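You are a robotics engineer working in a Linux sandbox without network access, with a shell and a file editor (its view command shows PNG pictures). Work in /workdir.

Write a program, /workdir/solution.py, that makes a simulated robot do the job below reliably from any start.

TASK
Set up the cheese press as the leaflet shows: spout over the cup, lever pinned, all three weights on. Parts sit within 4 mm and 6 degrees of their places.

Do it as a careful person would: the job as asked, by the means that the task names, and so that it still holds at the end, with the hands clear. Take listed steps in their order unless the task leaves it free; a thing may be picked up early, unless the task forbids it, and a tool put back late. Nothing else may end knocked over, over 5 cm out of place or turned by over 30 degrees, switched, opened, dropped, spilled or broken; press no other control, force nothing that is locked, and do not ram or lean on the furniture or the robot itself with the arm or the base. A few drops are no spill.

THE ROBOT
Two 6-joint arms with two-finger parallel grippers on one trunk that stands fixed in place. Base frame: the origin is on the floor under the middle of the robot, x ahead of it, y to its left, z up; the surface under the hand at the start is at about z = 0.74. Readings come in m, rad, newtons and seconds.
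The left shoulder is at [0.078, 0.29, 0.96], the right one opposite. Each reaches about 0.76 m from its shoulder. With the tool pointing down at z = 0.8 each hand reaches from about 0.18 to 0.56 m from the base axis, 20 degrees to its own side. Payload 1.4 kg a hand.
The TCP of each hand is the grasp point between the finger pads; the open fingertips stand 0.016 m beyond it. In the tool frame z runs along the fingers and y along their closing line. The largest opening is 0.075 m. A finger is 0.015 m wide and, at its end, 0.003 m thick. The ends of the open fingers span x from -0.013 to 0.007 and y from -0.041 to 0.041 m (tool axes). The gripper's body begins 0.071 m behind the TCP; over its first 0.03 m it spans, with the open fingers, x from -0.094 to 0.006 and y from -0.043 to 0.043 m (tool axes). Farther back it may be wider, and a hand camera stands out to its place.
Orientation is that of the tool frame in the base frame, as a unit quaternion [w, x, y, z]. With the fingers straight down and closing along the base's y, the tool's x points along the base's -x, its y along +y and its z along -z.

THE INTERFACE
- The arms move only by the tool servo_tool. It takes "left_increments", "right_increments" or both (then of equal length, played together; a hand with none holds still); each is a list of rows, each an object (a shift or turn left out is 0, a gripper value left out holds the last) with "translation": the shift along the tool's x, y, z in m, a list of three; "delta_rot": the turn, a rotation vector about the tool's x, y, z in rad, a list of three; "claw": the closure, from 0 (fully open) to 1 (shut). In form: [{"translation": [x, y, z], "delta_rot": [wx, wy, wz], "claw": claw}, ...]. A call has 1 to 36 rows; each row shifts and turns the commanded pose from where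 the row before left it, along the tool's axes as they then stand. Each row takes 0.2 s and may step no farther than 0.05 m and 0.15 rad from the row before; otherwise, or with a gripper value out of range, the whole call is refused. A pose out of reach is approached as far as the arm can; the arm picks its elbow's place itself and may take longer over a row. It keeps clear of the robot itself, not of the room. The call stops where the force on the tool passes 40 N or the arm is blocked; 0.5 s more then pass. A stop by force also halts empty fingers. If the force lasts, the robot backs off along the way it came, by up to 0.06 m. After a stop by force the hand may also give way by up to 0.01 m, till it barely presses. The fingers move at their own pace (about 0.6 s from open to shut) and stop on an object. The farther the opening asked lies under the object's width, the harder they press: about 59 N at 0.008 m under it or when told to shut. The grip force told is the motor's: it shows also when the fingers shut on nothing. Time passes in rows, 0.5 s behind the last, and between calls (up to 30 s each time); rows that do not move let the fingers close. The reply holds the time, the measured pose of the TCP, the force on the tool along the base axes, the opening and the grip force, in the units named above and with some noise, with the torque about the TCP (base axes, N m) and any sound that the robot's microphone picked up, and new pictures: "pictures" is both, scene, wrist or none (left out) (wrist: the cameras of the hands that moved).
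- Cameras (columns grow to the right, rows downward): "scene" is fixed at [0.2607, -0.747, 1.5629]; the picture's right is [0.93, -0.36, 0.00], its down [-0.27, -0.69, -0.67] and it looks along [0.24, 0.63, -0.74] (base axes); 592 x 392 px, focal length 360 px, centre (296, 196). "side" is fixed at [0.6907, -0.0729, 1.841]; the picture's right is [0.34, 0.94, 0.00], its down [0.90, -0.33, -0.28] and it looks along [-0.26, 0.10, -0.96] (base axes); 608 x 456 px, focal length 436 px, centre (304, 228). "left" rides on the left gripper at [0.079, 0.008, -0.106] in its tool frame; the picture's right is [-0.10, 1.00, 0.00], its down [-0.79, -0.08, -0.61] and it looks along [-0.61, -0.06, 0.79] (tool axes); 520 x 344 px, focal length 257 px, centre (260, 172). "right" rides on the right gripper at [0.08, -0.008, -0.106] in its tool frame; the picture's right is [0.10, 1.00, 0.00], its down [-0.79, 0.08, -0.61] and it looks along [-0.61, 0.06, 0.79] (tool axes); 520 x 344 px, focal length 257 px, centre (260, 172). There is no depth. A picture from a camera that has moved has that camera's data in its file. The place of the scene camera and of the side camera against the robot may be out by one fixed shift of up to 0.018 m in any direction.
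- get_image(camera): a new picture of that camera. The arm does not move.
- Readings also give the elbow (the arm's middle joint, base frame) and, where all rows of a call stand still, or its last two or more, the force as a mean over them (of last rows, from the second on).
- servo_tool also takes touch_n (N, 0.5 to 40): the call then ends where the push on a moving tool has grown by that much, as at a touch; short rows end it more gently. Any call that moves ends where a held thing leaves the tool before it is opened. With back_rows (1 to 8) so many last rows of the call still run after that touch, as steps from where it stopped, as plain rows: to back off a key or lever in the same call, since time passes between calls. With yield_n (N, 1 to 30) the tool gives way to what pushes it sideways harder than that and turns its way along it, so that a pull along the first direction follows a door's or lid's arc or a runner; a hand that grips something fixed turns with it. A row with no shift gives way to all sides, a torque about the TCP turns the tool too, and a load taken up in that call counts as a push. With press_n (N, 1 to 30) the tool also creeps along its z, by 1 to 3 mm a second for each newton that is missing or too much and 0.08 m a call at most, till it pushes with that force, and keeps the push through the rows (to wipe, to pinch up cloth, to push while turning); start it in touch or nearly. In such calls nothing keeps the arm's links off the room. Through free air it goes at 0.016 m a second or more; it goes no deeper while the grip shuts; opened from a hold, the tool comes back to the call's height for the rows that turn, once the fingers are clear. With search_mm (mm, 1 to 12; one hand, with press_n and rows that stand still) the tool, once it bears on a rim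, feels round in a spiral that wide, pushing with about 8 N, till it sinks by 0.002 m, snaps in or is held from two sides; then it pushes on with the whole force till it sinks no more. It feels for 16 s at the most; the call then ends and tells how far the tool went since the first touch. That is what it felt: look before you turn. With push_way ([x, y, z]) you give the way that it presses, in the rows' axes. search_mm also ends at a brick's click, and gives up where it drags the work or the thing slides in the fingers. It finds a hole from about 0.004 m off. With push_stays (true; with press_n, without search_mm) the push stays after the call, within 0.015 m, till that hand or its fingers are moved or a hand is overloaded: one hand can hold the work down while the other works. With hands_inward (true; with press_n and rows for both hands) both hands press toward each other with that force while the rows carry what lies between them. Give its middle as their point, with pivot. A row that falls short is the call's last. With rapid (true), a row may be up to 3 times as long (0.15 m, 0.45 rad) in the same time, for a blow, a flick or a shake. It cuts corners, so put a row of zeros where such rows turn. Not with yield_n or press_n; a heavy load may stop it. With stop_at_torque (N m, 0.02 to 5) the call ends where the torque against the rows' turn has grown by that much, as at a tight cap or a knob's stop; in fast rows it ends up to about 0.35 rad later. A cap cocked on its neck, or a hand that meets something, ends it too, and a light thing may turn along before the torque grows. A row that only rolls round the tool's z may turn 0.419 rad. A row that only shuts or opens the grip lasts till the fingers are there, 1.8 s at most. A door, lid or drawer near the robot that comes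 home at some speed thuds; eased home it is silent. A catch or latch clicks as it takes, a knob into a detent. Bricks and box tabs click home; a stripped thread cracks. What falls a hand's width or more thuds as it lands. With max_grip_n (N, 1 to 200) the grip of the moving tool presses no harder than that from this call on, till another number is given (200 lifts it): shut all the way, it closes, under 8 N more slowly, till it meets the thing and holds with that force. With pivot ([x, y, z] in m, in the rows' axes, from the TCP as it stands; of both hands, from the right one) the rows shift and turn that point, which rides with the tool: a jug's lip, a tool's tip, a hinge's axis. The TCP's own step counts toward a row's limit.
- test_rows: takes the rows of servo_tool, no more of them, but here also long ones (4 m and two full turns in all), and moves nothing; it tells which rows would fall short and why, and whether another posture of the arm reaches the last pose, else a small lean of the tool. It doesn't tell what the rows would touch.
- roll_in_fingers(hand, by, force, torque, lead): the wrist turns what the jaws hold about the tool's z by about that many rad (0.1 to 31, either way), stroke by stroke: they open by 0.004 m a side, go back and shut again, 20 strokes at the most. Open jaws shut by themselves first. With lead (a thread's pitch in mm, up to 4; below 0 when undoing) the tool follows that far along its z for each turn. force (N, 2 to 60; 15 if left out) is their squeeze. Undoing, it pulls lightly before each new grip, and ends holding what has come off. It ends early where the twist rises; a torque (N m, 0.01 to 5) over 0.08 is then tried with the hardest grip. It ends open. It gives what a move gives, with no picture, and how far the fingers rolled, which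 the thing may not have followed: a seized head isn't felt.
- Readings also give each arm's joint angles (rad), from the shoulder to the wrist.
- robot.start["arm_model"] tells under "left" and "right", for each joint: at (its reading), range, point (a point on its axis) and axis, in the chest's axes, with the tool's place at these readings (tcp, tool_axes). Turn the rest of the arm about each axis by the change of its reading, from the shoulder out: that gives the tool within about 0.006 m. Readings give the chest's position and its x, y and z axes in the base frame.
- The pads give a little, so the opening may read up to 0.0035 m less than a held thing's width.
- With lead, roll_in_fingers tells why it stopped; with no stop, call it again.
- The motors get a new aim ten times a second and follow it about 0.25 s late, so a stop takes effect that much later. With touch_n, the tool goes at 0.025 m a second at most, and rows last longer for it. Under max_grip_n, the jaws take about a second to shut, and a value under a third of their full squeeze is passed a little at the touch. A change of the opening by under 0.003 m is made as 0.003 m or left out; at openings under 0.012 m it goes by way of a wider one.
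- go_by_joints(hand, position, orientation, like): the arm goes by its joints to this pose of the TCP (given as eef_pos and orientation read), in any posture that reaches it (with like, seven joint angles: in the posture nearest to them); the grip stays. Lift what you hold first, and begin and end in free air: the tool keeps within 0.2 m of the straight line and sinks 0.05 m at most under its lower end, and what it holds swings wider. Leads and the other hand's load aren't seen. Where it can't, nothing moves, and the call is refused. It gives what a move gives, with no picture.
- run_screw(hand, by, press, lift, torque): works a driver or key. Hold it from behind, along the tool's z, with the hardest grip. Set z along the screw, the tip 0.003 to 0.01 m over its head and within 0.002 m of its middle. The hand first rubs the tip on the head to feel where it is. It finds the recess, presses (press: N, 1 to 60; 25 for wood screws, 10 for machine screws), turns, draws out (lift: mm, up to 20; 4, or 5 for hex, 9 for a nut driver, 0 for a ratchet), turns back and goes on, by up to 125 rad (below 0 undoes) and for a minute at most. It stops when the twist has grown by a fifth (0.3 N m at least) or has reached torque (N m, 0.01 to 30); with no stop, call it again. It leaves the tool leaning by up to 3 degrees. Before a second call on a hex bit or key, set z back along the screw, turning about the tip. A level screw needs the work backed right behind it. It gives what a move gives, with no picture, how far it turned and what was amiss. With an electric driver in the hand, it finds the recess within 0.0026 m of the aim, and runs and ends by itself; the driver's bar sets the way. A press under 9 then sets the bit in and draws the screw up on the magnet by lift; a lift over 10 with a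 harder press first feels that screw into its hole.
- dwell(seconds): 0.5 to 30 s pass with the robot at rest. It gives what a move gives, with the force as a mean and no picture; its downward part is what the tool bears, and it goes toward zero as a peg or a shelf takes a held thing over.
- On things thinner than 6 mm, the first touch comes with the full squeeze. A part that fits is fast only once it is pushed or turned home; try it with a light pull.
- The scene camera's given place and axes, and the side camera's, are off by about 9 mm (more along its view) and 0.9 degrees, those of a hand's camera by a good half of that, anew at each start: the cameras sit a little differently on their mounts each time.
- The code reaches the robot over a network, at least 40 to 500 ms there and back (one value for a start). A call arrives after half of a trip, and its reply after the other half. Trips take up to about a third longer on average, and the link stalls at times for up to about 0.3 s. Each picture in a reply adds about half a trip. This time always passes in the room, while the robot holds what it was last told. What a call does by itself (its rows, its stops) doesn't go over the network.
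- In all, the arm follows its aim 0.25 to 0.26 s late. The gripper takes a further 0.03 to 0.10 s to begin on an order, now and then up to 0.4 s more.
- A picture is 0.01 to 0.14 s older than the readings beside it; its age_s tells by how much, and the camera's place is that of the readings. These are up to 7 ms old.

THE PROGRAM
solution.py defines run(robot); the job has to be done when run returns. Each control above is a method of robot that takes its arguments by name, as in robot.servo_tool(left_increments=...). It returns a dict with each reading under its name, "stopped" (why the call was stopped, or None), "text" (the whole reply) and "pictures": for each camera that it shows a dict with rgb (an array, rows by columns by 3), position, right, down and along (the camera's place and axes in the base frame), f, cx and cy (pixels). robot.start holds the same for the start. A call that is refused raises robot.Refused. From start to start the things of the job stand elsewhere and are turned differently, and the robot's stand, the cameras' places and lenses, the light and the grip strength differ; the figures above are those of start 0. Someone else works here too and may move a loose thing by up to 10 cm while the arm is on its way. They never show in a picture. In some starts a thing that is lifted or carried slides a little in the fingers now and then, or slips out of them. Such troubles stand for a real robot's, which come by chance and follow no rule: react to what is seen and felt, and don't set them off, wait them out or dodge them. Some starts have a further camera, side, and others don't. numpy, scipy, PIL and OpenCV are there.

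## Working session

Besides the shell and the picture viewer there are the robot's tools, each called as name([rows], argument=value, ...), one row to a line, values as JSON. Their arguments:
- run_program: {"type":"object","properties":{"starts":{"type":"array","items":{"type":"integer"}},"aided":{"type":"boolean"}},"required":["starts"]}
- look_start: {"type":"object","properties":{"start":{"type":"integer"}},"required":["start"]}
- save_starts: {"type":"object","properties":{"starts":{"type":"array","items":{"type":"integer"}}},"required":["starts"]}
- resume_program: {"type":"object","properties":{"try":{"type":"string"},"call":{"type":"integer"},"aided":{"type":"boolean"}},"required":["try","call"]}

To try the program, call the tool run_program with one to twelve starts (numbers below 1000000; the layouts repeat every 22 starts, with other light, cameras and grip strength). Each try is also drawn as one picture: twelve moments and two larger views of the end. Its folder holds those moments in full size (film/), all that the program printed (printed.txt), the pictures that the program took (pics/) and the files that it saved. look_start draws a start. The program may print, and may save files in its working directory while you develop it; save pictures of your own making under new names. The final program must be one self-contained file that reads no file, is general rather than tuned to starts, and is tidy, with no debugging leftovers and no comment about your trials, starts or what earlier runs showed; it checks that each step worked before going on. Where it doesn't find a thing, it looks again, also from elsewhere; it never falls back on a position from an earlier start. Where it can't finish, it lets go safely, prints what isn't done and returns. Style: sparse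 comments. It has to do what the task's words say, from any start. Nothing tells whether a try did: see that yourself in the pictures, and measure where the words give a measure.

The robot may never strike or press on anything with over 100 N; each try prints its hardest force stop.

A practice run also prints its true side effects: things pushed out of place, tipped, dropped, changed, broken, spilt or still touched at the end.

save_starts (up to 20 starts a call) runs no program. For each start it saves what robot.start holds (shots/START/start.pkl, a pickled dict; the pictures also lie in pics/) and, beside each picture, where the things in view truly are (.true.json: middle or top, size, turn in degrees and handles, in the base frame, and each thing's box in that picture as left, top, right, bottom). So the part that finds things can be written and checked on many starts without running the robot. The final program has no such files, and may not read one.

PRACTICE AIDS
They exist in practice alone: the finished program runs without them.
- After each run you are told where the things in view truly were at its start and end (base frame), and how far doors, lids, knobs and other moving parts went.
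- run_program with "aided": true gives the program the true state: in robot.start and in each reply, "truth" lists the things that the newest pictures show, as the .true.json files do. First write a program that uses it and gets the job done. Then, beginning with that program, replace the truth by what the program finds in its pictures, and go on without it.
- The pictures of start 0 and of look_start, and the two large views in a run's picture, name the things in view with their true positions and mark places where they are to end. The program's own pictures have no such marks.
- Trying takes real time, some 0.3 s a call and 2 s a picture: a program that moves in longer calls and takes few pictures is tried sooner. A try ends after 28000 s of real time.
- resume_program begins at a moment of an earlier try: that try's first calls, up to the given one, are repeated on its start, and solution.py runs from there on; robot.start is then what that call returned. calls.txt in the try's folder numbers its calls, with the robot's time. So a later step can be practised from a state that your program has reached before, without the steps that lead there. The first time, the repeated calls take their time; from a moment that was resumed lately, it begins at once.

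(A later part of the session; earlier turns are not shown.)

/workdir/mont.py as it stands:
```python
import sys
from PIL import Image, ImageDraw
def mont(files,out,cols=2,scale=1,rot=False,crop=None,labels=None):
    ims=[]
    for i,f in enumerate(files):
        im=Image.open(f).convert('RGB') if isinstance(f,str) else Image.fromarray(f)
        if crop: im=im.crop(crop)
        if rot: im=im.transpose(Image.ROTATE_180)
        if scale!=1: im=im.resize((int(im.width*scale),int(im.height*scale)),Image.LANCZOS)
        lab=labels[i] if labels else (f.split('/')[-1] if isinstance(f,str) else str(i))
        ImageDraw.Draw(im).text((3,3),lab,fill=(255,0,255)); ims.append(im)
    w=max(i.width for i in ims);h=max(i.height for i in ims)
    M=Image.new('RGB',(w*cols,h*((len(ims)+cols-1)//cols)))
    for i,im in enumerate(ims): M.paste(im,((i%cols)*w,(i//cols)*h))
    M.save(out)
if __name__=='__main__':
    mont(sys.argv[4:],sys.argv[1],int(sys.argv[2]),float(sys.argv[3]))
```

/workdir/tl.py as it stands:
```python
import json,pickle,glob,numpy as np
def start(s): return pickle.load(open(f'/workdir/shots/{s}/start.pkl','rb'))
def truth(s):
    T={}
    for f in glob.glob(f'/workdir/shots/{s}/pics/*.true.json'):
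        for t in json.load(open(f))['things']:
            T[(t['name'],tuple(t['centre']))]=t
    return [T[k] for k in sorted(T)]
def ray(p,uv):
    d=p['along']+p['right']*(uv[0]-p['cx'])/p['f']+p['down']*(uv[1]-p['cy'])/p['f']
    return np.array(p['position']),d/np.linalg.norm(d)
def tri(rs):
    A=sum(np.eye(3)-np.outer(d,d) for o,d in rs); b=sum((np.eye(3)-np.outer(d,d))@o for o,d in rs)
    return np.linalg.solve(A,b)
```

View /workdir/v/a.png

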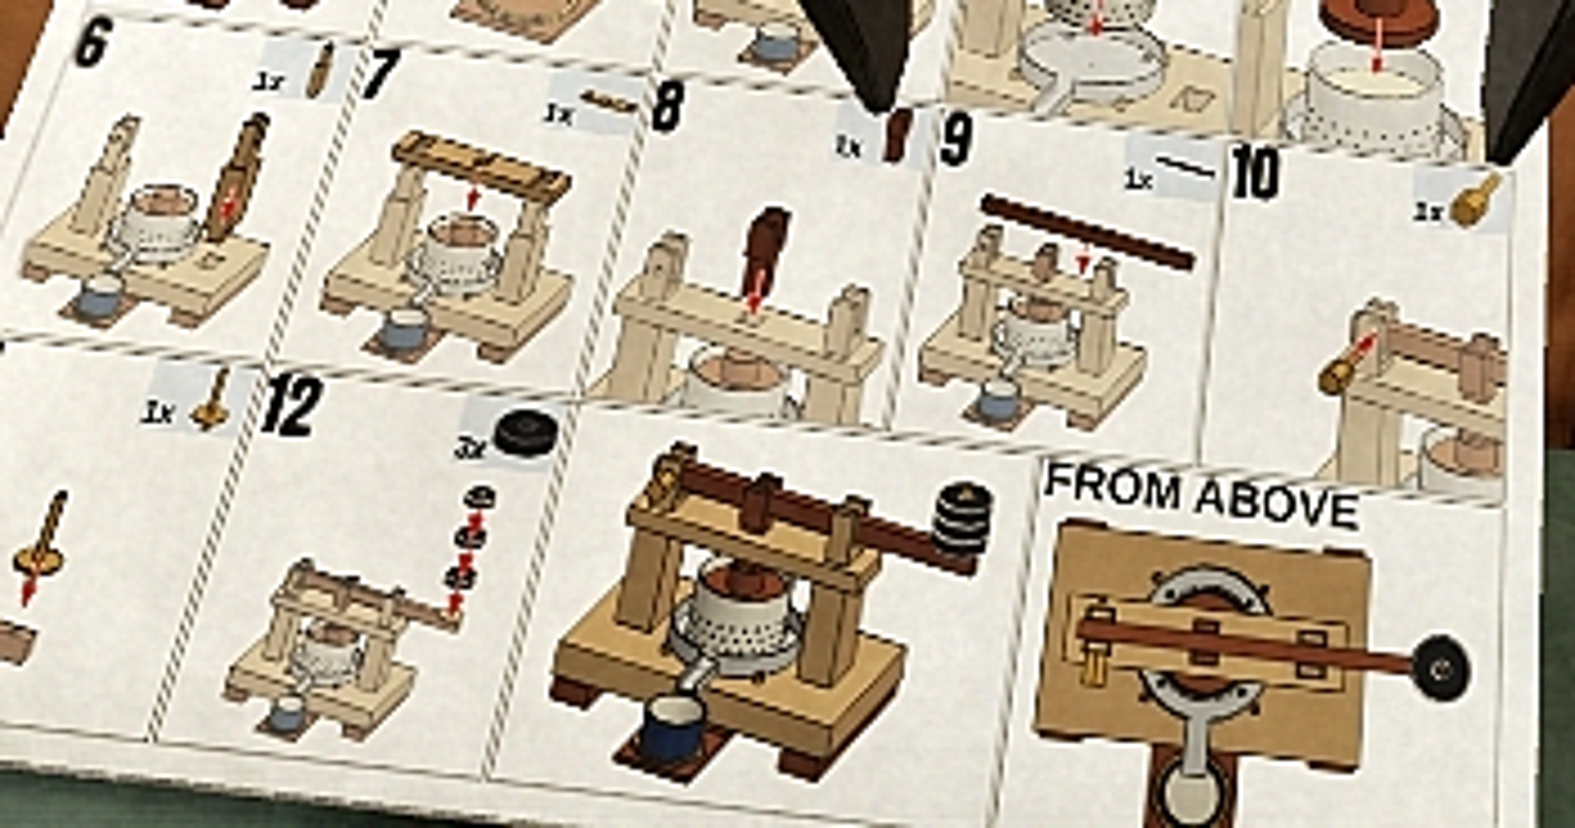

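```bash
cd /workdir
cat > ex/kin.py <<'E'
import numpy as np, math
from scipy.spatial.transform import Rotation as Ro
def q2R(q): return Ro.from_quat([q[1],q[2],q[3],q[0]]).as_matrix()
def rv(v):
    v=np.asarray(v,float);a=math.sqrt(v@v)
    if a<1e-12: return np.eye(3)
    x,y,z=v/a;K=np.array([[0,-z,y],[z,0,-x],[-y,x,0]])
    return np.eye(3)+math.sin(a)*K+(1-math.cos(a))*K@K
def logR(R): return Ro.from_matrix(R).as_rotvec()
def Rx(a): c,s=math.cos(a),math.sin(a); return np.array([[1,0,0],[0,c,-s],[0,s,c]])
def Ry(a): c,s=math.cos(a),math.sin(a); return np.array([[c,0,s],[0,1,0],[-s,0,c]])
def Rz(a): c,s=math.cos(a),math.sin(a); return np.array([[c,-s,0],[s,c,0],[0,0,1]])
DOWN=np.diag([-1.,1,-1])
def ori(yaw=0,pitch=0,roll=0): return Rz(math.radians(yaw))@Ry(-math.radians(pitch))@Rx(math.radians(roll))@DOWN
SG={'left':-1,'right':1}
LO=np.array([-2.583,-1.536,0.035,-1.536,0.035,-2.059]);HI=np.array([3.019,2.059,3.054,1.536,3.107,2.059])
H=math.pi/2;L2=0.264;L3=math.hypot(0.245,0.06);A3=math.atan2(0.245,0.06)
def fk(h,q):
    s=SG[h];R=Rz(s*q[0]);p=np.array([0.06,-0.3*s,0.96])+R@[0.02,0,0]
    R=R@Ry(q[1]);p=p+R@[0,0,L2]
    R=R@Ry(q[2]-H);p=p+R@[0.245,0,0.06]
    R=R@Ry(q[3]-H);p=p+R@[0,0,-0.074]
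    R=R@Rx(-s*(q[4]-H))@Rz(-s*q[5])@DOWN
    return p+R@[0.044,0,0.1663],R
def ik(h,p,R):
    s=SG[h];w=p-R@[0.044,0,0.1663]-[0.06,-0.3*s,0.96]
    az=math.atan2(w[1],w[0]);M=Rz(-az)@R@DOWN
    b=math.asin(max(-1,min(1,-M[1,2])));a=math.atan2(M[0,2],M[2,2]);c=math.atan2(M[1,0],M[1,1])
    r=math.hypot(w[0],w[1])-0.02+0.074*math.sin(a);z=w[2]+0.074*math.cos(a)
    k=(r*r+z*z-L2*L2-L3*L3)/(2*L2*L3)
    if abs(k)>1: return None
    e=math.acos(k);q2=math.atan2(r,z)-math.atan2(L3*math.sin(e),L2+L3*k)
    q3=e-A3+H
    return np.array([s*az,q2,q3,a-q2-(q3-H)+H,H-s*b,-s*c])
def margin(q): return -1 if q is None else min((q-LO).min(),(HI-q).min())
def q6(r,h): return np.delete(r[h+'_joint angles'],2)
E
cat > ex/lib1.py <<'E'
import pickle
CAM={'left':(np.array([0.079,0.008,-0.106]),np.array([[-0.0975,0.995,0],[-0.79,-0.077,-0.608],[-0.605,-0.059,0.794]]).T),
     'right':(np.array([0.0794,-0.008,-0.106]),np.array([[0.0975,0.995,0],[-0.79,0.077,-0.608],[-0.605,0.059,0.794]]).T)}
def viewpose(h,tgt,d,R,v=90,u=260):
    c,M=CAM[h];ray=M@[(u-260)/257.3,(v-172)/257.3,1];ray/=np.linalg.norm(ray)
    return np.array(tgt)-R@(c+d*ray)
class B:
    def __init__(s,robot):
        s.r=robot; s.last=robot.start; s.log=[('start',robot.start)]
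        s.cmd={h:s.pose(h) for h in SG}
    def pose(s,h): return np.array(s.last[h+'_eef_pos']),q2R(s.last[h+'_orientation'])
    def go(s,h,p,R,tag='',claw=None,still=1,**k):
        p=np.array(p,float);p0,R0=s.cmd[h];qa=ik(h,p0,R0);qb=ik(h,p,R)
        if margin(qb)<0.03: print('unreachable',tag,h,p,qb);return None
        n=max(1,int(math.ceil(max(np.linalg.norm(p-p0)/0.03,np.abs(qb-qa).max()/0.09,np.linalg.norm(logR(R0.T@R))/0.1))))
        rows=[]
        for i in range(1,n+1):
            p1,R1=fk(h,qa+(qb-qa)*i/n);rows.append({'translation':(R0.T@(p1-p0)).tolist(),'delta_rot':logR(R0.T@R1).tolist()});p0,R0=p1,R1
        if claw is not None: rows[0]['claw']=claw
        rows+=[{}]*still
        while len(rows)>36: s.r.servo_tool(**{h+'_increments':rows[:30]});rows=rows[30:]
        r=s.r.servo_tool(**{h+'_increments':rows},**k);s.last=r;s.cmd[h]=(p,R);r['cmd']=dict(s.cmd);s.log.append((tag,r))
        p1,R1=s.pose(h)
        print(len(s.log)-1,tag,h,'err mm',np.round((p1-p)*1e3,1),'deg',np.round(np.degrees(logR(R1@R.T)),1),r['stopped'],'F',r[h+'_contact_force'],'t',r['clock'],[x for x in r if 'reach' in x])
        if r['stopped']: s.cmd[h]=s.pose(h)
        return r
    def save(s): pickle.dump(s.log,open('log.pkl','wb'))
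E
python3 - <<'E'
exec(open('ex/kin.py').read())
import pickle
np.set_printoptions(precision=3,suppress=True,linewidth=150)
L=pickle.load(open('runs/003_start0/log.pkl','rb'))
for t,r in L[::4]:
    if 'clock' not in r: continue
    for h in SG:
        q=q6(r,h);p,R=fk(h,q);pm=np.array(r[h+'_eef_pos']);Rm=q2R(r[h+'_orientation'])
        print(h,(p-pm)*1e3,np.degrees(logR(R@Rm.T)),ik(h,p,R)-q)
for t,r in L:
    if 'right' in r['pictures'] and 'clock' in r:
      for h in SG:
       if h in r['pictures']:
        c=r['pictures'][h];pm=np.array(r[h+'_eef_pos']);Rm=q2R(r[h+'_orientation'])
        print(h,Rm.T@(c['position']-pm)*1e3,Rm.T@c['right'],Rm.T@c['along'])
# reach maps: z range with the tool pitched
for pitch in (0,15,30,45,60):
    print('pitch',pitch)
    for r in np.arange(0.15,0.76,0.05):
        zs=[z for z in np.arange(0.74,1.4,0.01) if margin(ik('right',np.array([0.06+r,-0.3,z]),ori(0,pitch)))>0.05]
        print('  r%.2f'%r,'%.2f-%.2f'%(min(zs),max(zs)) if zs else '-',end='')
    print()
E
```

```text
left [ 0.183 -0.2   -0.204] [ 0.026 -0.027  0.057] [ 0. -0.  0.  0.  0.  0.]
right [-0.304 -0.163  0.212] [-0.014  0.02   0.06 ] [ 0.  0. -0.  0.  0.  0.]
left [ 0.026 -0.005 -0.061] [ 0.006 -0.011 -0.056] [ 0. -0. -0.  0.  0.  0.]
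right [-0.125 -0.049  0.169] [-0.073 -0.031 -0.113] [-0. -0.  0.  0.  0. -0.]
left [ 0.112 -0.07   0.144] [ 0.016 -0.068 -0.056] [ 0. -0.  0.  0.  0.  0.]
right [ 0.173 -0.036 -0.36 ] [-0.028 -0.056 -0.055] [ 0. -0.  0. -0.  0.  0.]
left [ 0.256 -0.255 -0.406] [-0.005  0.046 -0.056] [ 0. -0.  0. -0.  0.  0.]
right [-0.038 -0.235  0.157] [ 0.068 -0.019 -0.062] [ 0.  0. -0.  0.  0.  0.]
left [ 0.048  0.125 -0.606] [-0.005  0.046  0.058] [-0. -0.  0. -0.  0. -0.]
right [ 0.075 -0.254 -0.173] [-0.045  0.13  -0.088] [ 0. -0.  0. -0.  0.  0.]
left [  79.442    8.016 -106.216] [-0.097  0.995 -0.001] [-0.61  -0.059  0.79 ]
right [  79.282   -7.024 -106.347] [ 0.097  0.995 -0.001] [-0.61  0.06  0.79]
right [  79.252   -7.161 -106.533] [0.099 0.995 0.   ] [-0.61  0.06  0.79]
right [  79.367   -6.99  -106.35 ] [0.097 0.995 0.001] [-0.61   0.059  0.79 ]
right [  79.377   -7.112 -106.298] [ 0.096  0.995 -0.001] [-0.611  0.059  0.789]
right [  79.094   -6.87  -106.473] [ 0.097  0.995 -0.001] [-0.61  0.06  0.79]
right [  79.2     -6.97  -106.393] [ 0.097  0.995 -0.   ] [-0.61  0.06  0.79]
right [  79.486   -6.942 -106.378] [ 0.098  0.995 -0.001] [-0.611  0.06   0.79 ]
right [  78.994   -7.311 -106.222] [ 0.098  0.995 -0.001] [-0.609  0.06   0.79 ]
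right [  78.897   -6.856 -106.336] [0.097 0.995 0.001] [-0.608  0.058  0.792]
right [  79.064   -7.1   -106.088] [ 0.097  0.995 -0.   ] [-0.611  0.06   0.79 ]
pitch 0
  r0.15 0.74-1.01  r0.20 0.74-1.02  r0.25 0.74-1.02  r0.30 0.74-1.01  r0.35 0.74-0.99  r0.40 0.74-0.95  r0.45 0.74-0.89  r0.50 -  r0.55 -  r0.60 -  r0.65 -  r0.70 -  r0.75 -
pitch 15
  r0.15 0.74-1.05  r0.20 0.74-1.07  r0.25 0.74-1.08  r0.30 0.74-1.08  r0.35 0.74-1.07  r0.40 0.74-1.04  r0.45 0.74-1.01  r0.50 0.74-0.94  r0.55 0.74-0.79  r0.60 -  r0.65 -  r0.70 -  r0.75 -
pitch 30
  r0.15 0.82-1.10  r0.20 0.74-1.13  r0.25 0.74-1.14  r0.30 0.74-1.15  r0.35 0.74-1.14  r0.40 0.74-1.13  r0.45 0.74-1.10  r0.50 0.74-1.05  r0.55 0.74-0.98  r0.60 0.74-0.86  r0.65 -  r0.70 -  r0.75 -
pitch 45
  r0.15 0.86-1.17  r0.20 0.85-1.20  r0.25 0.80-1.22  r0.30 0.74-1.22  r0.35 0.74-1.22  r0.40 0.74-1.21  r0.45 0.74-1.18  r0.50 0.74-1.14  r0.55 0.74-1.09  r0.60 0.74-1.02  r0.65 0.74-0.91  r0.70 -  r0.75 -
pitch 60
  r0.15 0.97-1.25  r0.20 0.90-1.28  r0.25 0.89-1.29  r0.30 0.83-1.30  r0.35 0.74-1.29  r0.40 0.74-1.28  r0.45 0.74-1.25  r0.50 0.74-1.22  r0.55 0.74-1.18  r0.60 0.74-1.13  r0.65 0.74-1.06  r0.70 0.74-0.95  r0.75 -
```

```bash
cd /workdir; cat ex/kin.py ex/lib1.py > solution.py; cat >> solution.py <<'E'
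def run(robot):
    b=B(robot)
    T={}
    for t in robot.start['truth']: T.setdefault(t['name'],t)
    def look(h,name,tgt,views,zmin,safe=1.0):
        for d,dy,pitch in views:
            az=math.degrees(math.atan2(tgt[1]+0.3*SG[h],tgt[0]-0.06))
            R=ori(az+dy,pitch)
            for dd in np.arange(d,0.4,0.01):
                p=viewpose(h,tgt,dd,R,v=95)
                if p[2]>=zmin: break
            b.go(h,p,R,name,pictures='wrist')
    def up(h,z=0.99):
        p,R=b.cmd[h]
        for pitch in (0,10,20,30,40,50,60):
            az=math.degrees(math.atan2(p[1]+0.3*SG[h],p[0]-0.06))
            if margin(ik(h,np.array([p[0],p[1],z]),ori(az,pitch)))>0.1:
                b.go(h,[p[0],p[1],z],ori(az,pitch),'up');return
    C=lambda n:np.array(T[n]['centre'])
    b.go('left',[0.27,0.42,1.0],ori(20,10))
    h='right'
    look(h,'follower',C('follower'),[(0.17,0,-10),(0.17,-50,20),(0.17,0,35)],0.81)
    look(h,'pin',C('pivot pin'),[(0.15,0,-10),(0.15,20,30)],0.80)
    look(h,'weight',np.array([0.267,-0.25,0.748]),[(0.15,0,-15),(0.15,60,15),(0.15,-60,15)],0.795)
    look(h,'bar',C('cross bar'),[(0.2,0,-15),(0.2,70,10),(0.2,-70,10),(0.17,0,20)],0.81)
    look(h,'leverR',np.array([0.44,-0.37,0.75]),[(0.15,10,-15),(0.15,10,25)],0.80)
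    look(h,'leverL',np.array([0.42,-0.11,0.75]),[(0.15,-25,25),(0.15,-25,40)],0.83)
    up(h,0.92)
    look(h,'spindle',C('weight spindle'),[(0.18,0,20),(0.17,-30,50)],0.86)
    up(h,0.92)
    look(h,'plunger',C('plunger'),[(0.18,20,0),(0.18,50,30),(0.18,25,50)],0.87)
    up(h,0.99)
    look(h,'post',C('guide post'),[(0.26,0,20),(0.24,-25,35),(0.24,35,45)],0.96)
    look(h,'posttop',C('guide post')+[0,0,0.06],[(0.18,0,20),(0.18,-25,35)],0.96)
    up(h,1.0)
    b.go(h,[0.35,-0.15,1.0],ori(20,10))
    look(h,'base',np.array([0.48,0.06,0.79]),[(0.3,0,0),(0.3,-30,15),(0.3,30,15),(0.3,0,35)],0.98)
    look(h,'mortise',np.array([0.475,-0.02,0.79]),[(0.17,-30,0),(0.17,10,20)],0.84)
    up(h,1.0)
    b.go(h,[0.27,-0.4,1.0],ori(-20,10))
    h='left'
    look(h,'pan',C('drip pan'),[(0.2,0,-15),(0.2,60,10),(0.2,-60,10),(0.2,0,30)],0.82)
    up(h,0.9)
    look(h,'mold',C('curd mold'),[(0.2,0,0),(0.2,-40,20),(0.2,0,45)],0.85)
    up(h,0.9)
    b.go(h,[0.3,0.25,0.9],ori(0,0))
    look(h,'cup',C('whey cup'),[(0.16,0,-15),(0.16,0,25)],0.81)
    look(h,'seat',np.array([0.37,0.085,0.745]),[(0.18,0,-10),(0.18,-20,25)],0.83)
    up(h,1.0)
    look(h,'fix',np.array([0.485,0.17,0.91]),[(0.17,0,0),(0.17,20,30),(0.17,20,55),(0.17,-40,30)],0.985)
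    look(h,'base',np.array([0.48,0.08,0.79]),[(0.3,0,0),(0.3,-30,15),(0.3,30,15),(0.3,0,35)],0.99)
    b.save()
E
```

```text
(no output)
```

run_program(starts=[0], aided=true)

```text
start 0: the program ran to its end; ended at 163 s after 51 calls; force stops 1, the hardest at 40 N; side effects: none; picture: runs/004_start0/film.png
truly, at the start (base frame, m): cheese press base middle [0.456, 0.08, 0.844], turned -93.0 degrees; whey cup middle [0.269, 0.141, 0.757], turned 34.0 degrees; drip pan middle [0.362, 0.351, 0.75], turned -96.0 degrees; curd mold middle [0.565, 0.394, 0.77], turned -19.0 degrees; follower middle [0.263, -0.025, 0.757], turned -35.0 degrees; guide post middle [0.659, -0.431, 0.831], turned -35.0 degrees; cross bar middle [0.355, -0.249, 0.749], turned -84.0 degrees; plunger middle [0.581, -0.417, 0.78], turned 13.0 degrees; press lever middle [0.431, -0.242, 0.75], turned -86.0 degrees; pivot pin middle [0.259, 0.057, 0.749], turned -86.0 degrees; weight spindle middle [0.568, -0.108, 0.78], turned 150.0 degrees; iron weight middle [0.252, -0.152, 0.748], turned -16.0 degrees; iron weight middle [0.267, -0.25, 0.748], turned -92.0 degrees; iron weight middle [0.281, -0.43, 0.748], turned -65.0 degrees
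truly, at the end (base frame, m): cheese press base middle [0.456, 0.08, 0.844], turned -93.0 degrees; whey cup middle [0.27, 0.144, 0.757], turned 36.0 degrees; drip pan middle [0.362, 0.351, 0.75], turned -96.0 degrees; curd mold middle [0.565, 0.394, 0.77], turned -19.0 degrees; follower middle [0.257, -0.044, 0.757], turned -39.0 degrees; guide post middle [0.659, -0.431, 0.831], turned -35.0 degrees; cross bar middle [0.367, -0.318, 0.749], turned -70.0 degrees; plunger middle [0.581, -0.417, 0.78], turned 13.0 degrees; press lever middle [0.431, -0.242, 0.75], turned -86.0 degrees; pivot pin middle [0.259, 0.057, 0.749], turned -86.0 degrees; weight spindle middle [0.568, -0.108, 0.78], turned 150.0 degrees; iron weight middle [0.252, -0.152, 0.748], turned -16.0 degrees; iron weight middle [0.248, -0.29, 0.748], turned -84.0 degrees; iron weight middle [0.281, -0.43, 0.748], turned -65.0 degrees
97162392  0.34533242  1.61142139  1.41771114 -0.61361523]
28 base right err mm [-0.3  0.1 -0.4] deg [-0.   0.5  0.1] None F [0.5, -0.6, 0.6] t 90.3 []
unreachable mortise right [ 0.49417591 -0.01650719  0.84294176] None
29 mortise right err mm [-3.8  0.3  0.4] deg [-0.1 -0.2  0.1] None F [-3.0, -1.1, 0.3] t 93.3 []
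30 up right err mm [-1.   1.1 -4.2] deg [-0.2  0.5  0.4] None F [-0.9, 0.2, -1.5] t 95.3 []
31  right err mm [ 2.3 -0.8 -0.1] deg [-0.4 -0.2  0.3] None F [-1.6, 0.5, -1.1] t 99.0 []
32 pan left err mm [-2.2  1.1 -0.1] deg [-0.   0.2 -0.1] None F [-1.3, 0.9, 0.0] t 101.8 []
33 pan left err mm [-1.6 -1.4 -3.4] deg [-0.   0.5 -0.3] None F [1.1, -0.7, 0.1] t 105.0 []
34 pan left err mm [-2.   1.3 -2.9] deg [0.5 0.4 0.6] None F [1.3, 0.5, 0.6] t 110.4 []
35 pan left err mm [-0.8 -1.1 -2.1] deg [ 0.1  0.7 -0.1] None F [0.3, 0.1, 0.0] t 113.6 []
36 up left err mm [-2.7 -0.3 -1.7] deg [0.5 0.4 0.4] None F [-0.8, -0.8, -0.5] t 116.6 []
unreachable mold left [0.5734419  0.39444155 0.85099031] None
37 mold left err mm [-2.4  0.9 -1.2] deg [0.7 0.3 0.4] None F [-5.4, -2.4, -0.8] t 119.2 []
38 mold left err mm [-1.9  0.6 -4.5] deg [ 0.1  0.6 -0.1] None F [1.0, -0.6, 0.0] t 122.6 []
39 up left err mm [-2.4 -0.2 -1.3] deg [0.6 0.1 0.2] None F [-2.3, -0.2, -0.2] t 126.8 []
40  left err mm [-0.2 -0.1 -3. ] deg [0.3 0.5 0. ] None F [1.4, 0.3, 0.4] t 129.9 []
41 cup left err mm [ 0.5  0.  -3.3] deg [ 0.2 -0.1  0.4] None F [1.4, -0.1, 0.2] t 132.1 []
42 cup left err mm [-1.   1.  -2.5] deg [0.3 0.4 0.1] None F [0.3, -0.4, -0.7] t 135.1 []
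43 seat left err mm [-1.7  0.1 -2.5] deg [ 0.1 -0.3  0. ] None F [-1.9, 1.4, 0.3] t 139.5 []
44 seat left err mm [-0.3 -0.4 -4.1] deg [0.8 0.3 0.4] None F [1.0, -1.0, 0.7] t 142.9 []
45 up left err mm [-0.  -0.7 -3.8] deg [0.1 0.3 0.2] None F [3.7, -1.0, 1.3] t 145.9 []
unreachable fix left [0.49268874 0.16648661 0.99099031] None
46 fix left err mm [-0.8 -1.8 -5. ] deg [ 0.1  0.6 -0.2] None F [-0.9, -0.2, -1.1] t 148.3 []
47 fix left err mm [-1.  -1.3 -2.8] deg [0.2 0.3 0.1] None F [1.1, -1.0, 0.9] t 150.8 []
48 fix left err mm [-1.1 -0.9 -2.1] deg [0.3 0.2 0.3] None F [-0.7, -0.7, -0.2] t 154.6 []
unreachable base left [0.4483236  0.10039367 0.99253401] None
49 base left err mm [-0.2 -0.  -3.8] deg [ 0.1 -0.   0. ] None F [-1.0, 0.7, -0.2] t 156.2 []
50 base left err mm [ 0.  -1.4 -5.2] deg [0.  0.4 0.1] None F [-3.2, 1.7, -3.0] t 160.0 []
51 base left err mm [-0.6 -1.8 -3.3] deg [0.3 0.2 0.3] None F [0.4, -0.7, -0.6] t 163.0 []
```

```bash
cd /workdir; cut -c1-130 runs/004_start0/printed.txt | head -34; python3 - <<'E'
import pickle
from mont import *
L=pickle.load(open('runs/004_start0/log.pkl','rb'))
I=[(i,t,p['rgb']) for i,(t,r) in enumerate(L) if i for c,p in r['pictures'].items()]
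print([(i,t) for i,t,_ in I])
for k in range(0,len(I),16):
    J=I[k:k+16];mont([j[2] for j in J],f'v/m{k//16}.png',4,0.9,True,labels=[f'{j[0]} {j[1]}' for j in J])
E
```

```text
1  left err mm [ 0.  -2.  -0.9] deg [0.3 0.3 0. ] None F [1.4, -0.9, 0.5] t 3.2 []
2 follower right err mm [ 1.  -0.9  1.4] deg [ 0.1  0.1 -0.2] None F [2.7, 2.6, -1.4] t 6.0 []
3 follower right err mm [ 0.  -0.3 -1.4] deg [-0.2  0.3  0.1] None F [0.5, 0.0, -0.3] t 9.0 []
4 follower right err mm [ 0.3  3.5 -4.1] deg [ -2.9   7.  -15.2] None F [0.7, 1.9, -0.7] t 11.2 ['right hand out of reach, approac
5 pin right err mm [ 36.7  -8.8 -13.6] deg [  1.9   3.1 -16.3] None F [4.9, 6.0, -0.3] t 16.2 []
6 pin right err mm [ 28.1  -3.5 -14.8] deg [  1.8   3.9 -16.3] None F [2.1, 3.5, -1.1] t 20.4 []
7 weight right err mm [-53.   -0.6 -22.4] deg [  2.5   2.7 -15.9] None F [-1.7, 1.1, 1.3] t 24.0 []
8 weight right err mm [-50.3   2.9 -19.9] deg [  0.2   8.8 -24.9] None F [-1.8, 0.8, 0.0] t 26.8 ['right hand out of reach, approa
9 weight right err mm [-75.   14.  -16.7] deg [ 5.7 13.  12.9] None F [-0.5, 0.3, 0.6] t 30.9 ['right hand out of reach, approache
10 bar right err mm [-78.5  33.6 -37.8] deg [ 5.2 13.2 12.5] None F [-1.5, -0.5, 0.9] t 34.3 []
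11 bar right err mm [-71.5  28.3 -34.7] deg [ 4.9 13.4 12.7] None F [0.0, -0.1, 0.1] t 37.9 []
12 bar right err mm [-75.6  29.  -33. ] deg [ 5.5 13.7 13. ] None F [-2.0, 0.1, 1.1] t 44.1 []
13 bar right err mm [-77.1  27.1 -31.7] deg [ 4.9 13.6 12.3] None F [0.8, 0.2, -0.4] t 47.7 []
unreachable leverR right [ 0.47143732 -0.36844033  0.80606851] [-0.13814196  1.23565084  0.65468266  1.51093135  1.60448448 -0.126
14 leverR right err mm [-136.2  128.9  -32.3] deg [ 5.6 16.9 19.9] stopped in row 3 (right hand): the force on the tool passed its
15 leverL right err mm [-1.1  0.9  0.3] deg [0.2 0.  0.3] None F [0.2, 0.0, -0.5] t 51.0 []
16 leverL right err mm [-0.2  0.  -0.5] deg [-0.1  0.6  0.5] None F [0.5, -0.5, 0.1] t 52.9 []
17 up right err mm [-1.5  0.9  0.3] deg [ 0.  -0.5  0.2] None F [-0.9, -1.2, 0.6] t 56.4 []
18 spindle right err mm [-2.8  1.5  1.9] deg [-0.1 -0.1  0.3] None F [-0.9, 0.2, -1.1] t 58.6 []
19 spindle right err mm [ 0.6 -1.3 -1.5] deg [-0.2  0.6  0.4] None F [-0.9, -1.3, -0.2] t 61.8 []
20 up right err mm [-0.9  0.3  1.6] deg [-0.1 -0.2  0.2] None F [-2.2, -0.7, -0.4] t 65.2 []
unreachable plunger right [ 0.58610817 -0.41556911  0.87033982] None
21 plunger right err mm [-0.3  1.2  3.6] deg [-0.2 -0.2  0. ] None F [3.1, -0.7, 1.6] t 68.6 []
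22 plunger right err mm [ 2.3 -0.  -1.5] deg [0.  0.3 0.3] None F [0.9, 0.1, -0.7] t 71.8 []
23 up right err mm [ 0.3 -0.2  1.3] deg [-0.  -0.3  0.4] None F [-1.6, 1.5, -0.9] t 75.8 []
unreachable post right [ 0.59516428 -0.41837051  0.96315498] None
24 post right err mm [ 1.2  0.8 -0. ] deg [0.3 0.2 0.5] None F [-0.2, -0.2, 0.3] t 77.7 []
25 post right err mm [ 2.7  1.1 -1.4] deg [0.  0.4 0.4] None F [0.4, 0.4, 0.3] t 81.7 []
unreachable posttop right [ 0.64667563 -0.42681509  0.96253098] None
unreachable posttop right [ 0.62845694 -0.40630489  0.96237946] None
26 up right err mm [ 1.6  0.7 -1.6] deg [0.  0.1 0.2] None F [-2.6, 0.6, -1.8] t 84.5 []
27  right err mm [ 1.5  0.2 -1.7] deg [0.1 0.1 0.3] None F [1.6, 1.9, -0.4] t 87.9 []
unreachable base right [0.45646246 0.03584367 0.98318449] None
unreachable base right [0.38818118 0.03903822 0.9841418 ] [0.8023323  0.88876218 0.50573811 1.53197623 1.72117717 0.60103716]
[(2, 'follower'), (3, 'follower'), (4, 'follower'), (5, 'pin'), (6, 'pin'), (7, 'weight'), (8, 'weight'), (9, 'weight'), (10, 'bar'), (11, 'bar'), (12, 'bar'), (13, 'bar'), (14, 'leverR'), (15, 'leverL'), (16, 'leverL'), (18, 'spindle'), (19, 'spindle'), (21, 'plunger'), (22, 'plunger'), (24, 'post'), (25, 'post'), (28, 'base'), (29, 'mortise'), (32, 'pan'), (33, 'pan'), (34, 'pan'), (35, 'pan'), (37, 'mold'), (38, 'mold'), (41, 'cup'), (42, 'cup'), (43, 'seat'), (44, 'seat'), (46, 'fix'), (47, 'fix'), (48, 'fix'), (49, 'base'), (50, 'base'), (51, 'base')]
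```

View /workdir/v/m0.png

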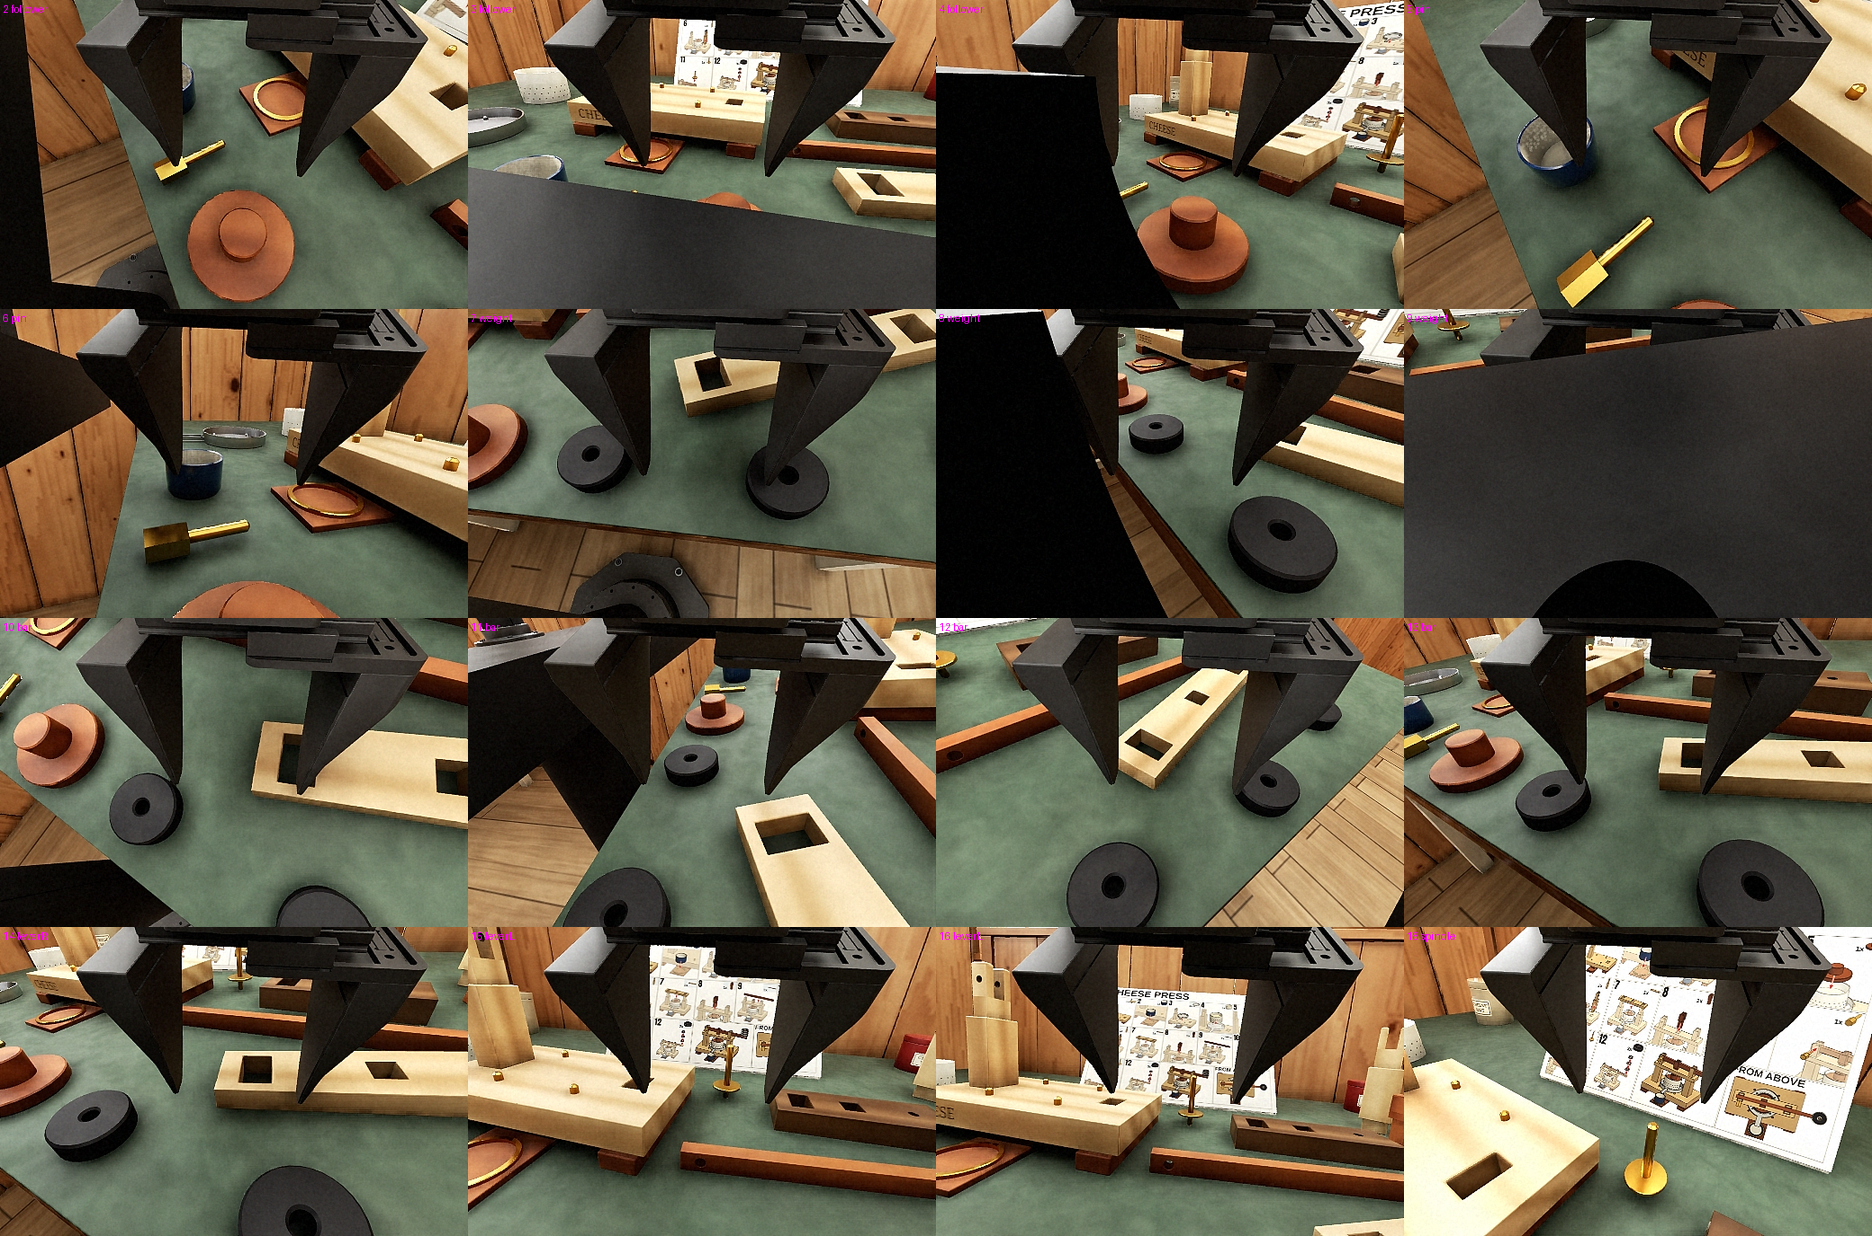

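View /workdir/v/m1.png

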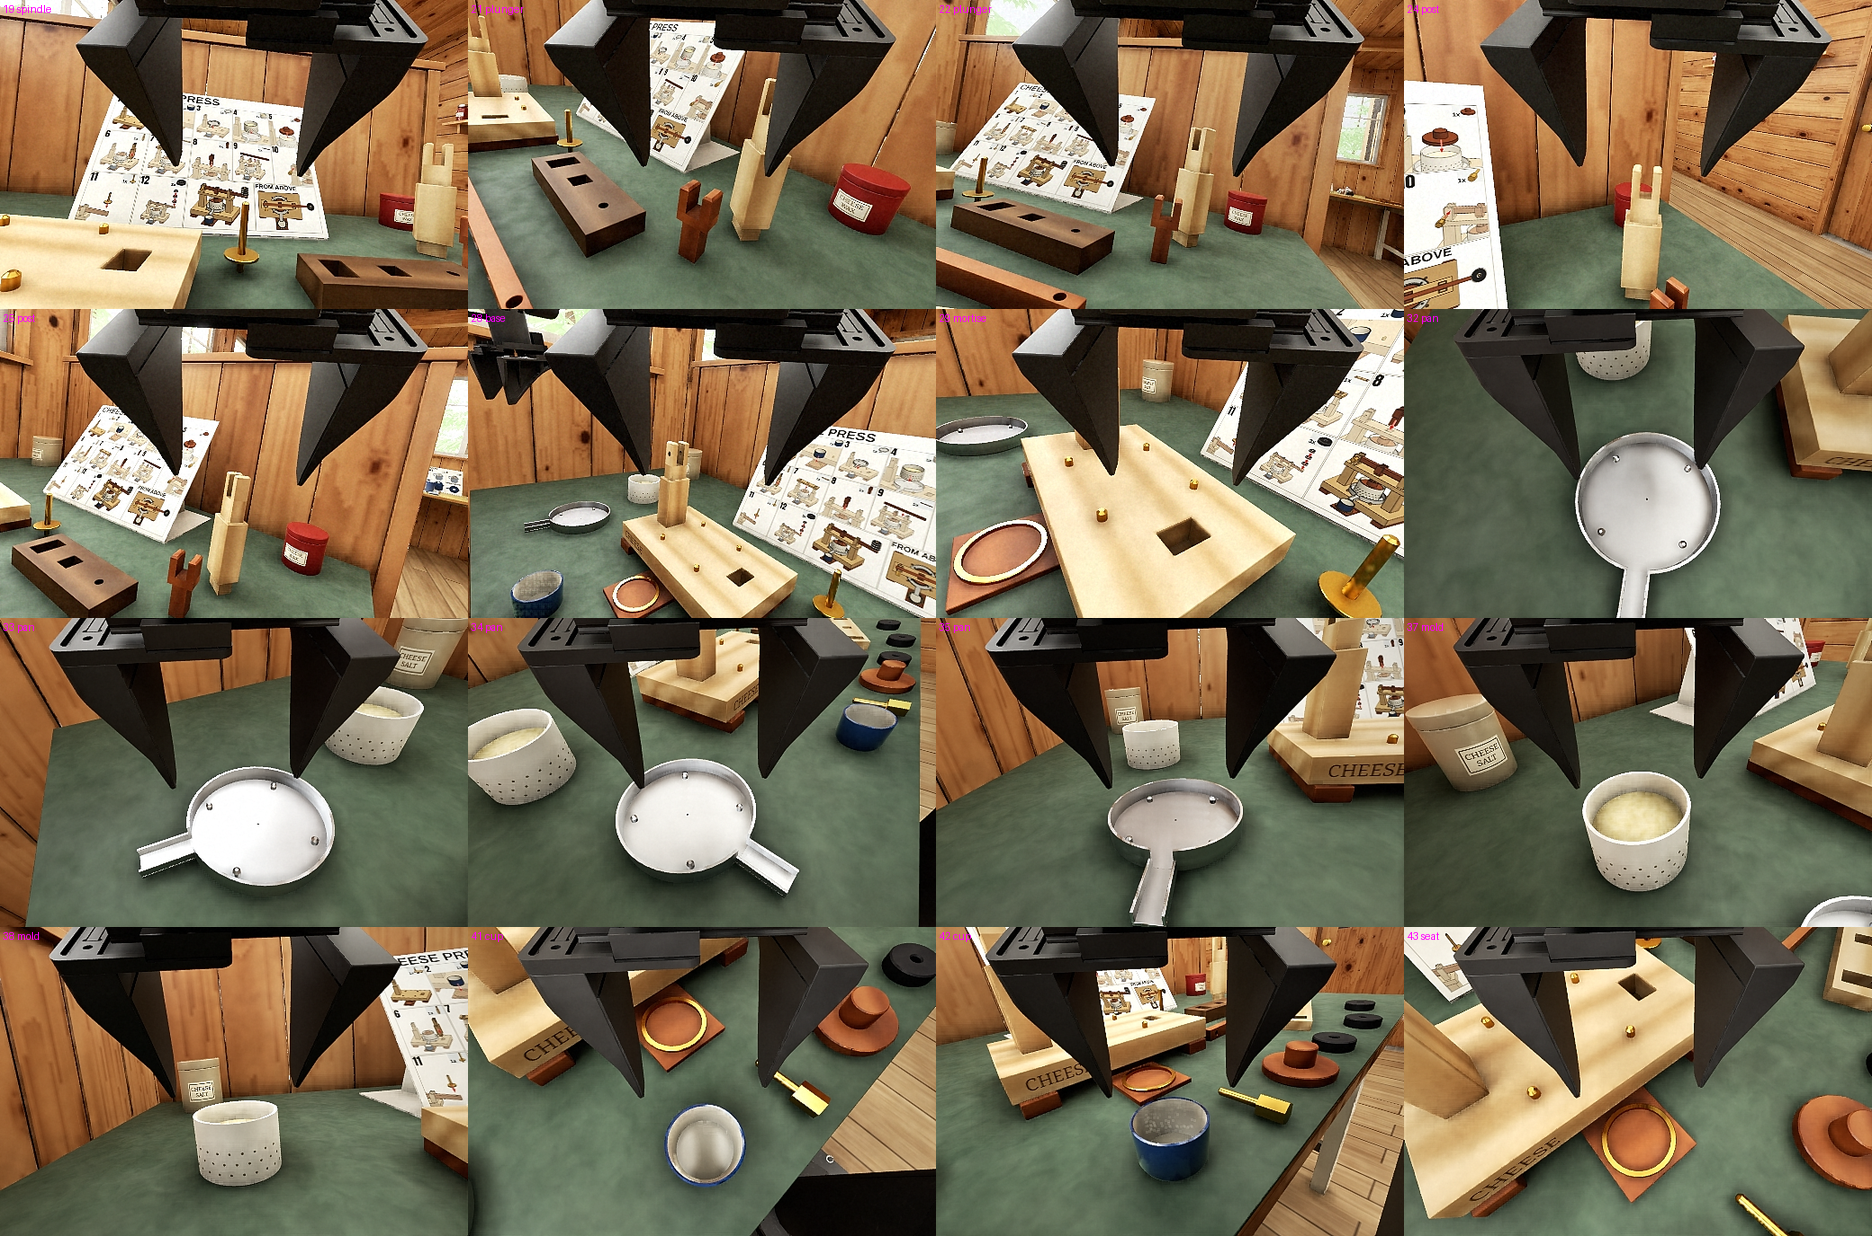

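```bash
cd /workdir
python3 - <<'E'
import pickle
from PIL import Image
L=pickle.load(open('runs/004_start0/log.pkl','rb'))
def im(i): return Image.fromarray(list(L[i][1]['pictures'].values())[0]['rgb']).transpose(Image.ROTATE_180)
M=Image.new('RGB',(1800,1300))
def put(i,box,s,at): 
    c=im(i).crop(box);M.paste(c.resize((int(c.width*s),int(c.height*s)),Image.BICUBIC),at)
put(21,(210,60,380,310),3,(0,0));put(24,(220,170,310,344),4,(510,0));put(19,(230,210,310,320),5,(870,0));put(16,(0,20,100,200),4,(1280,0))
put(46,(130,130,400,344),2.2,(0,760));put(47,(130,130,400,344),2.2,(600,760));put(48,(130,130,400,344),2.2,(1200,760))
M.save('v/a.png')
E
```

```text
(no output)
```

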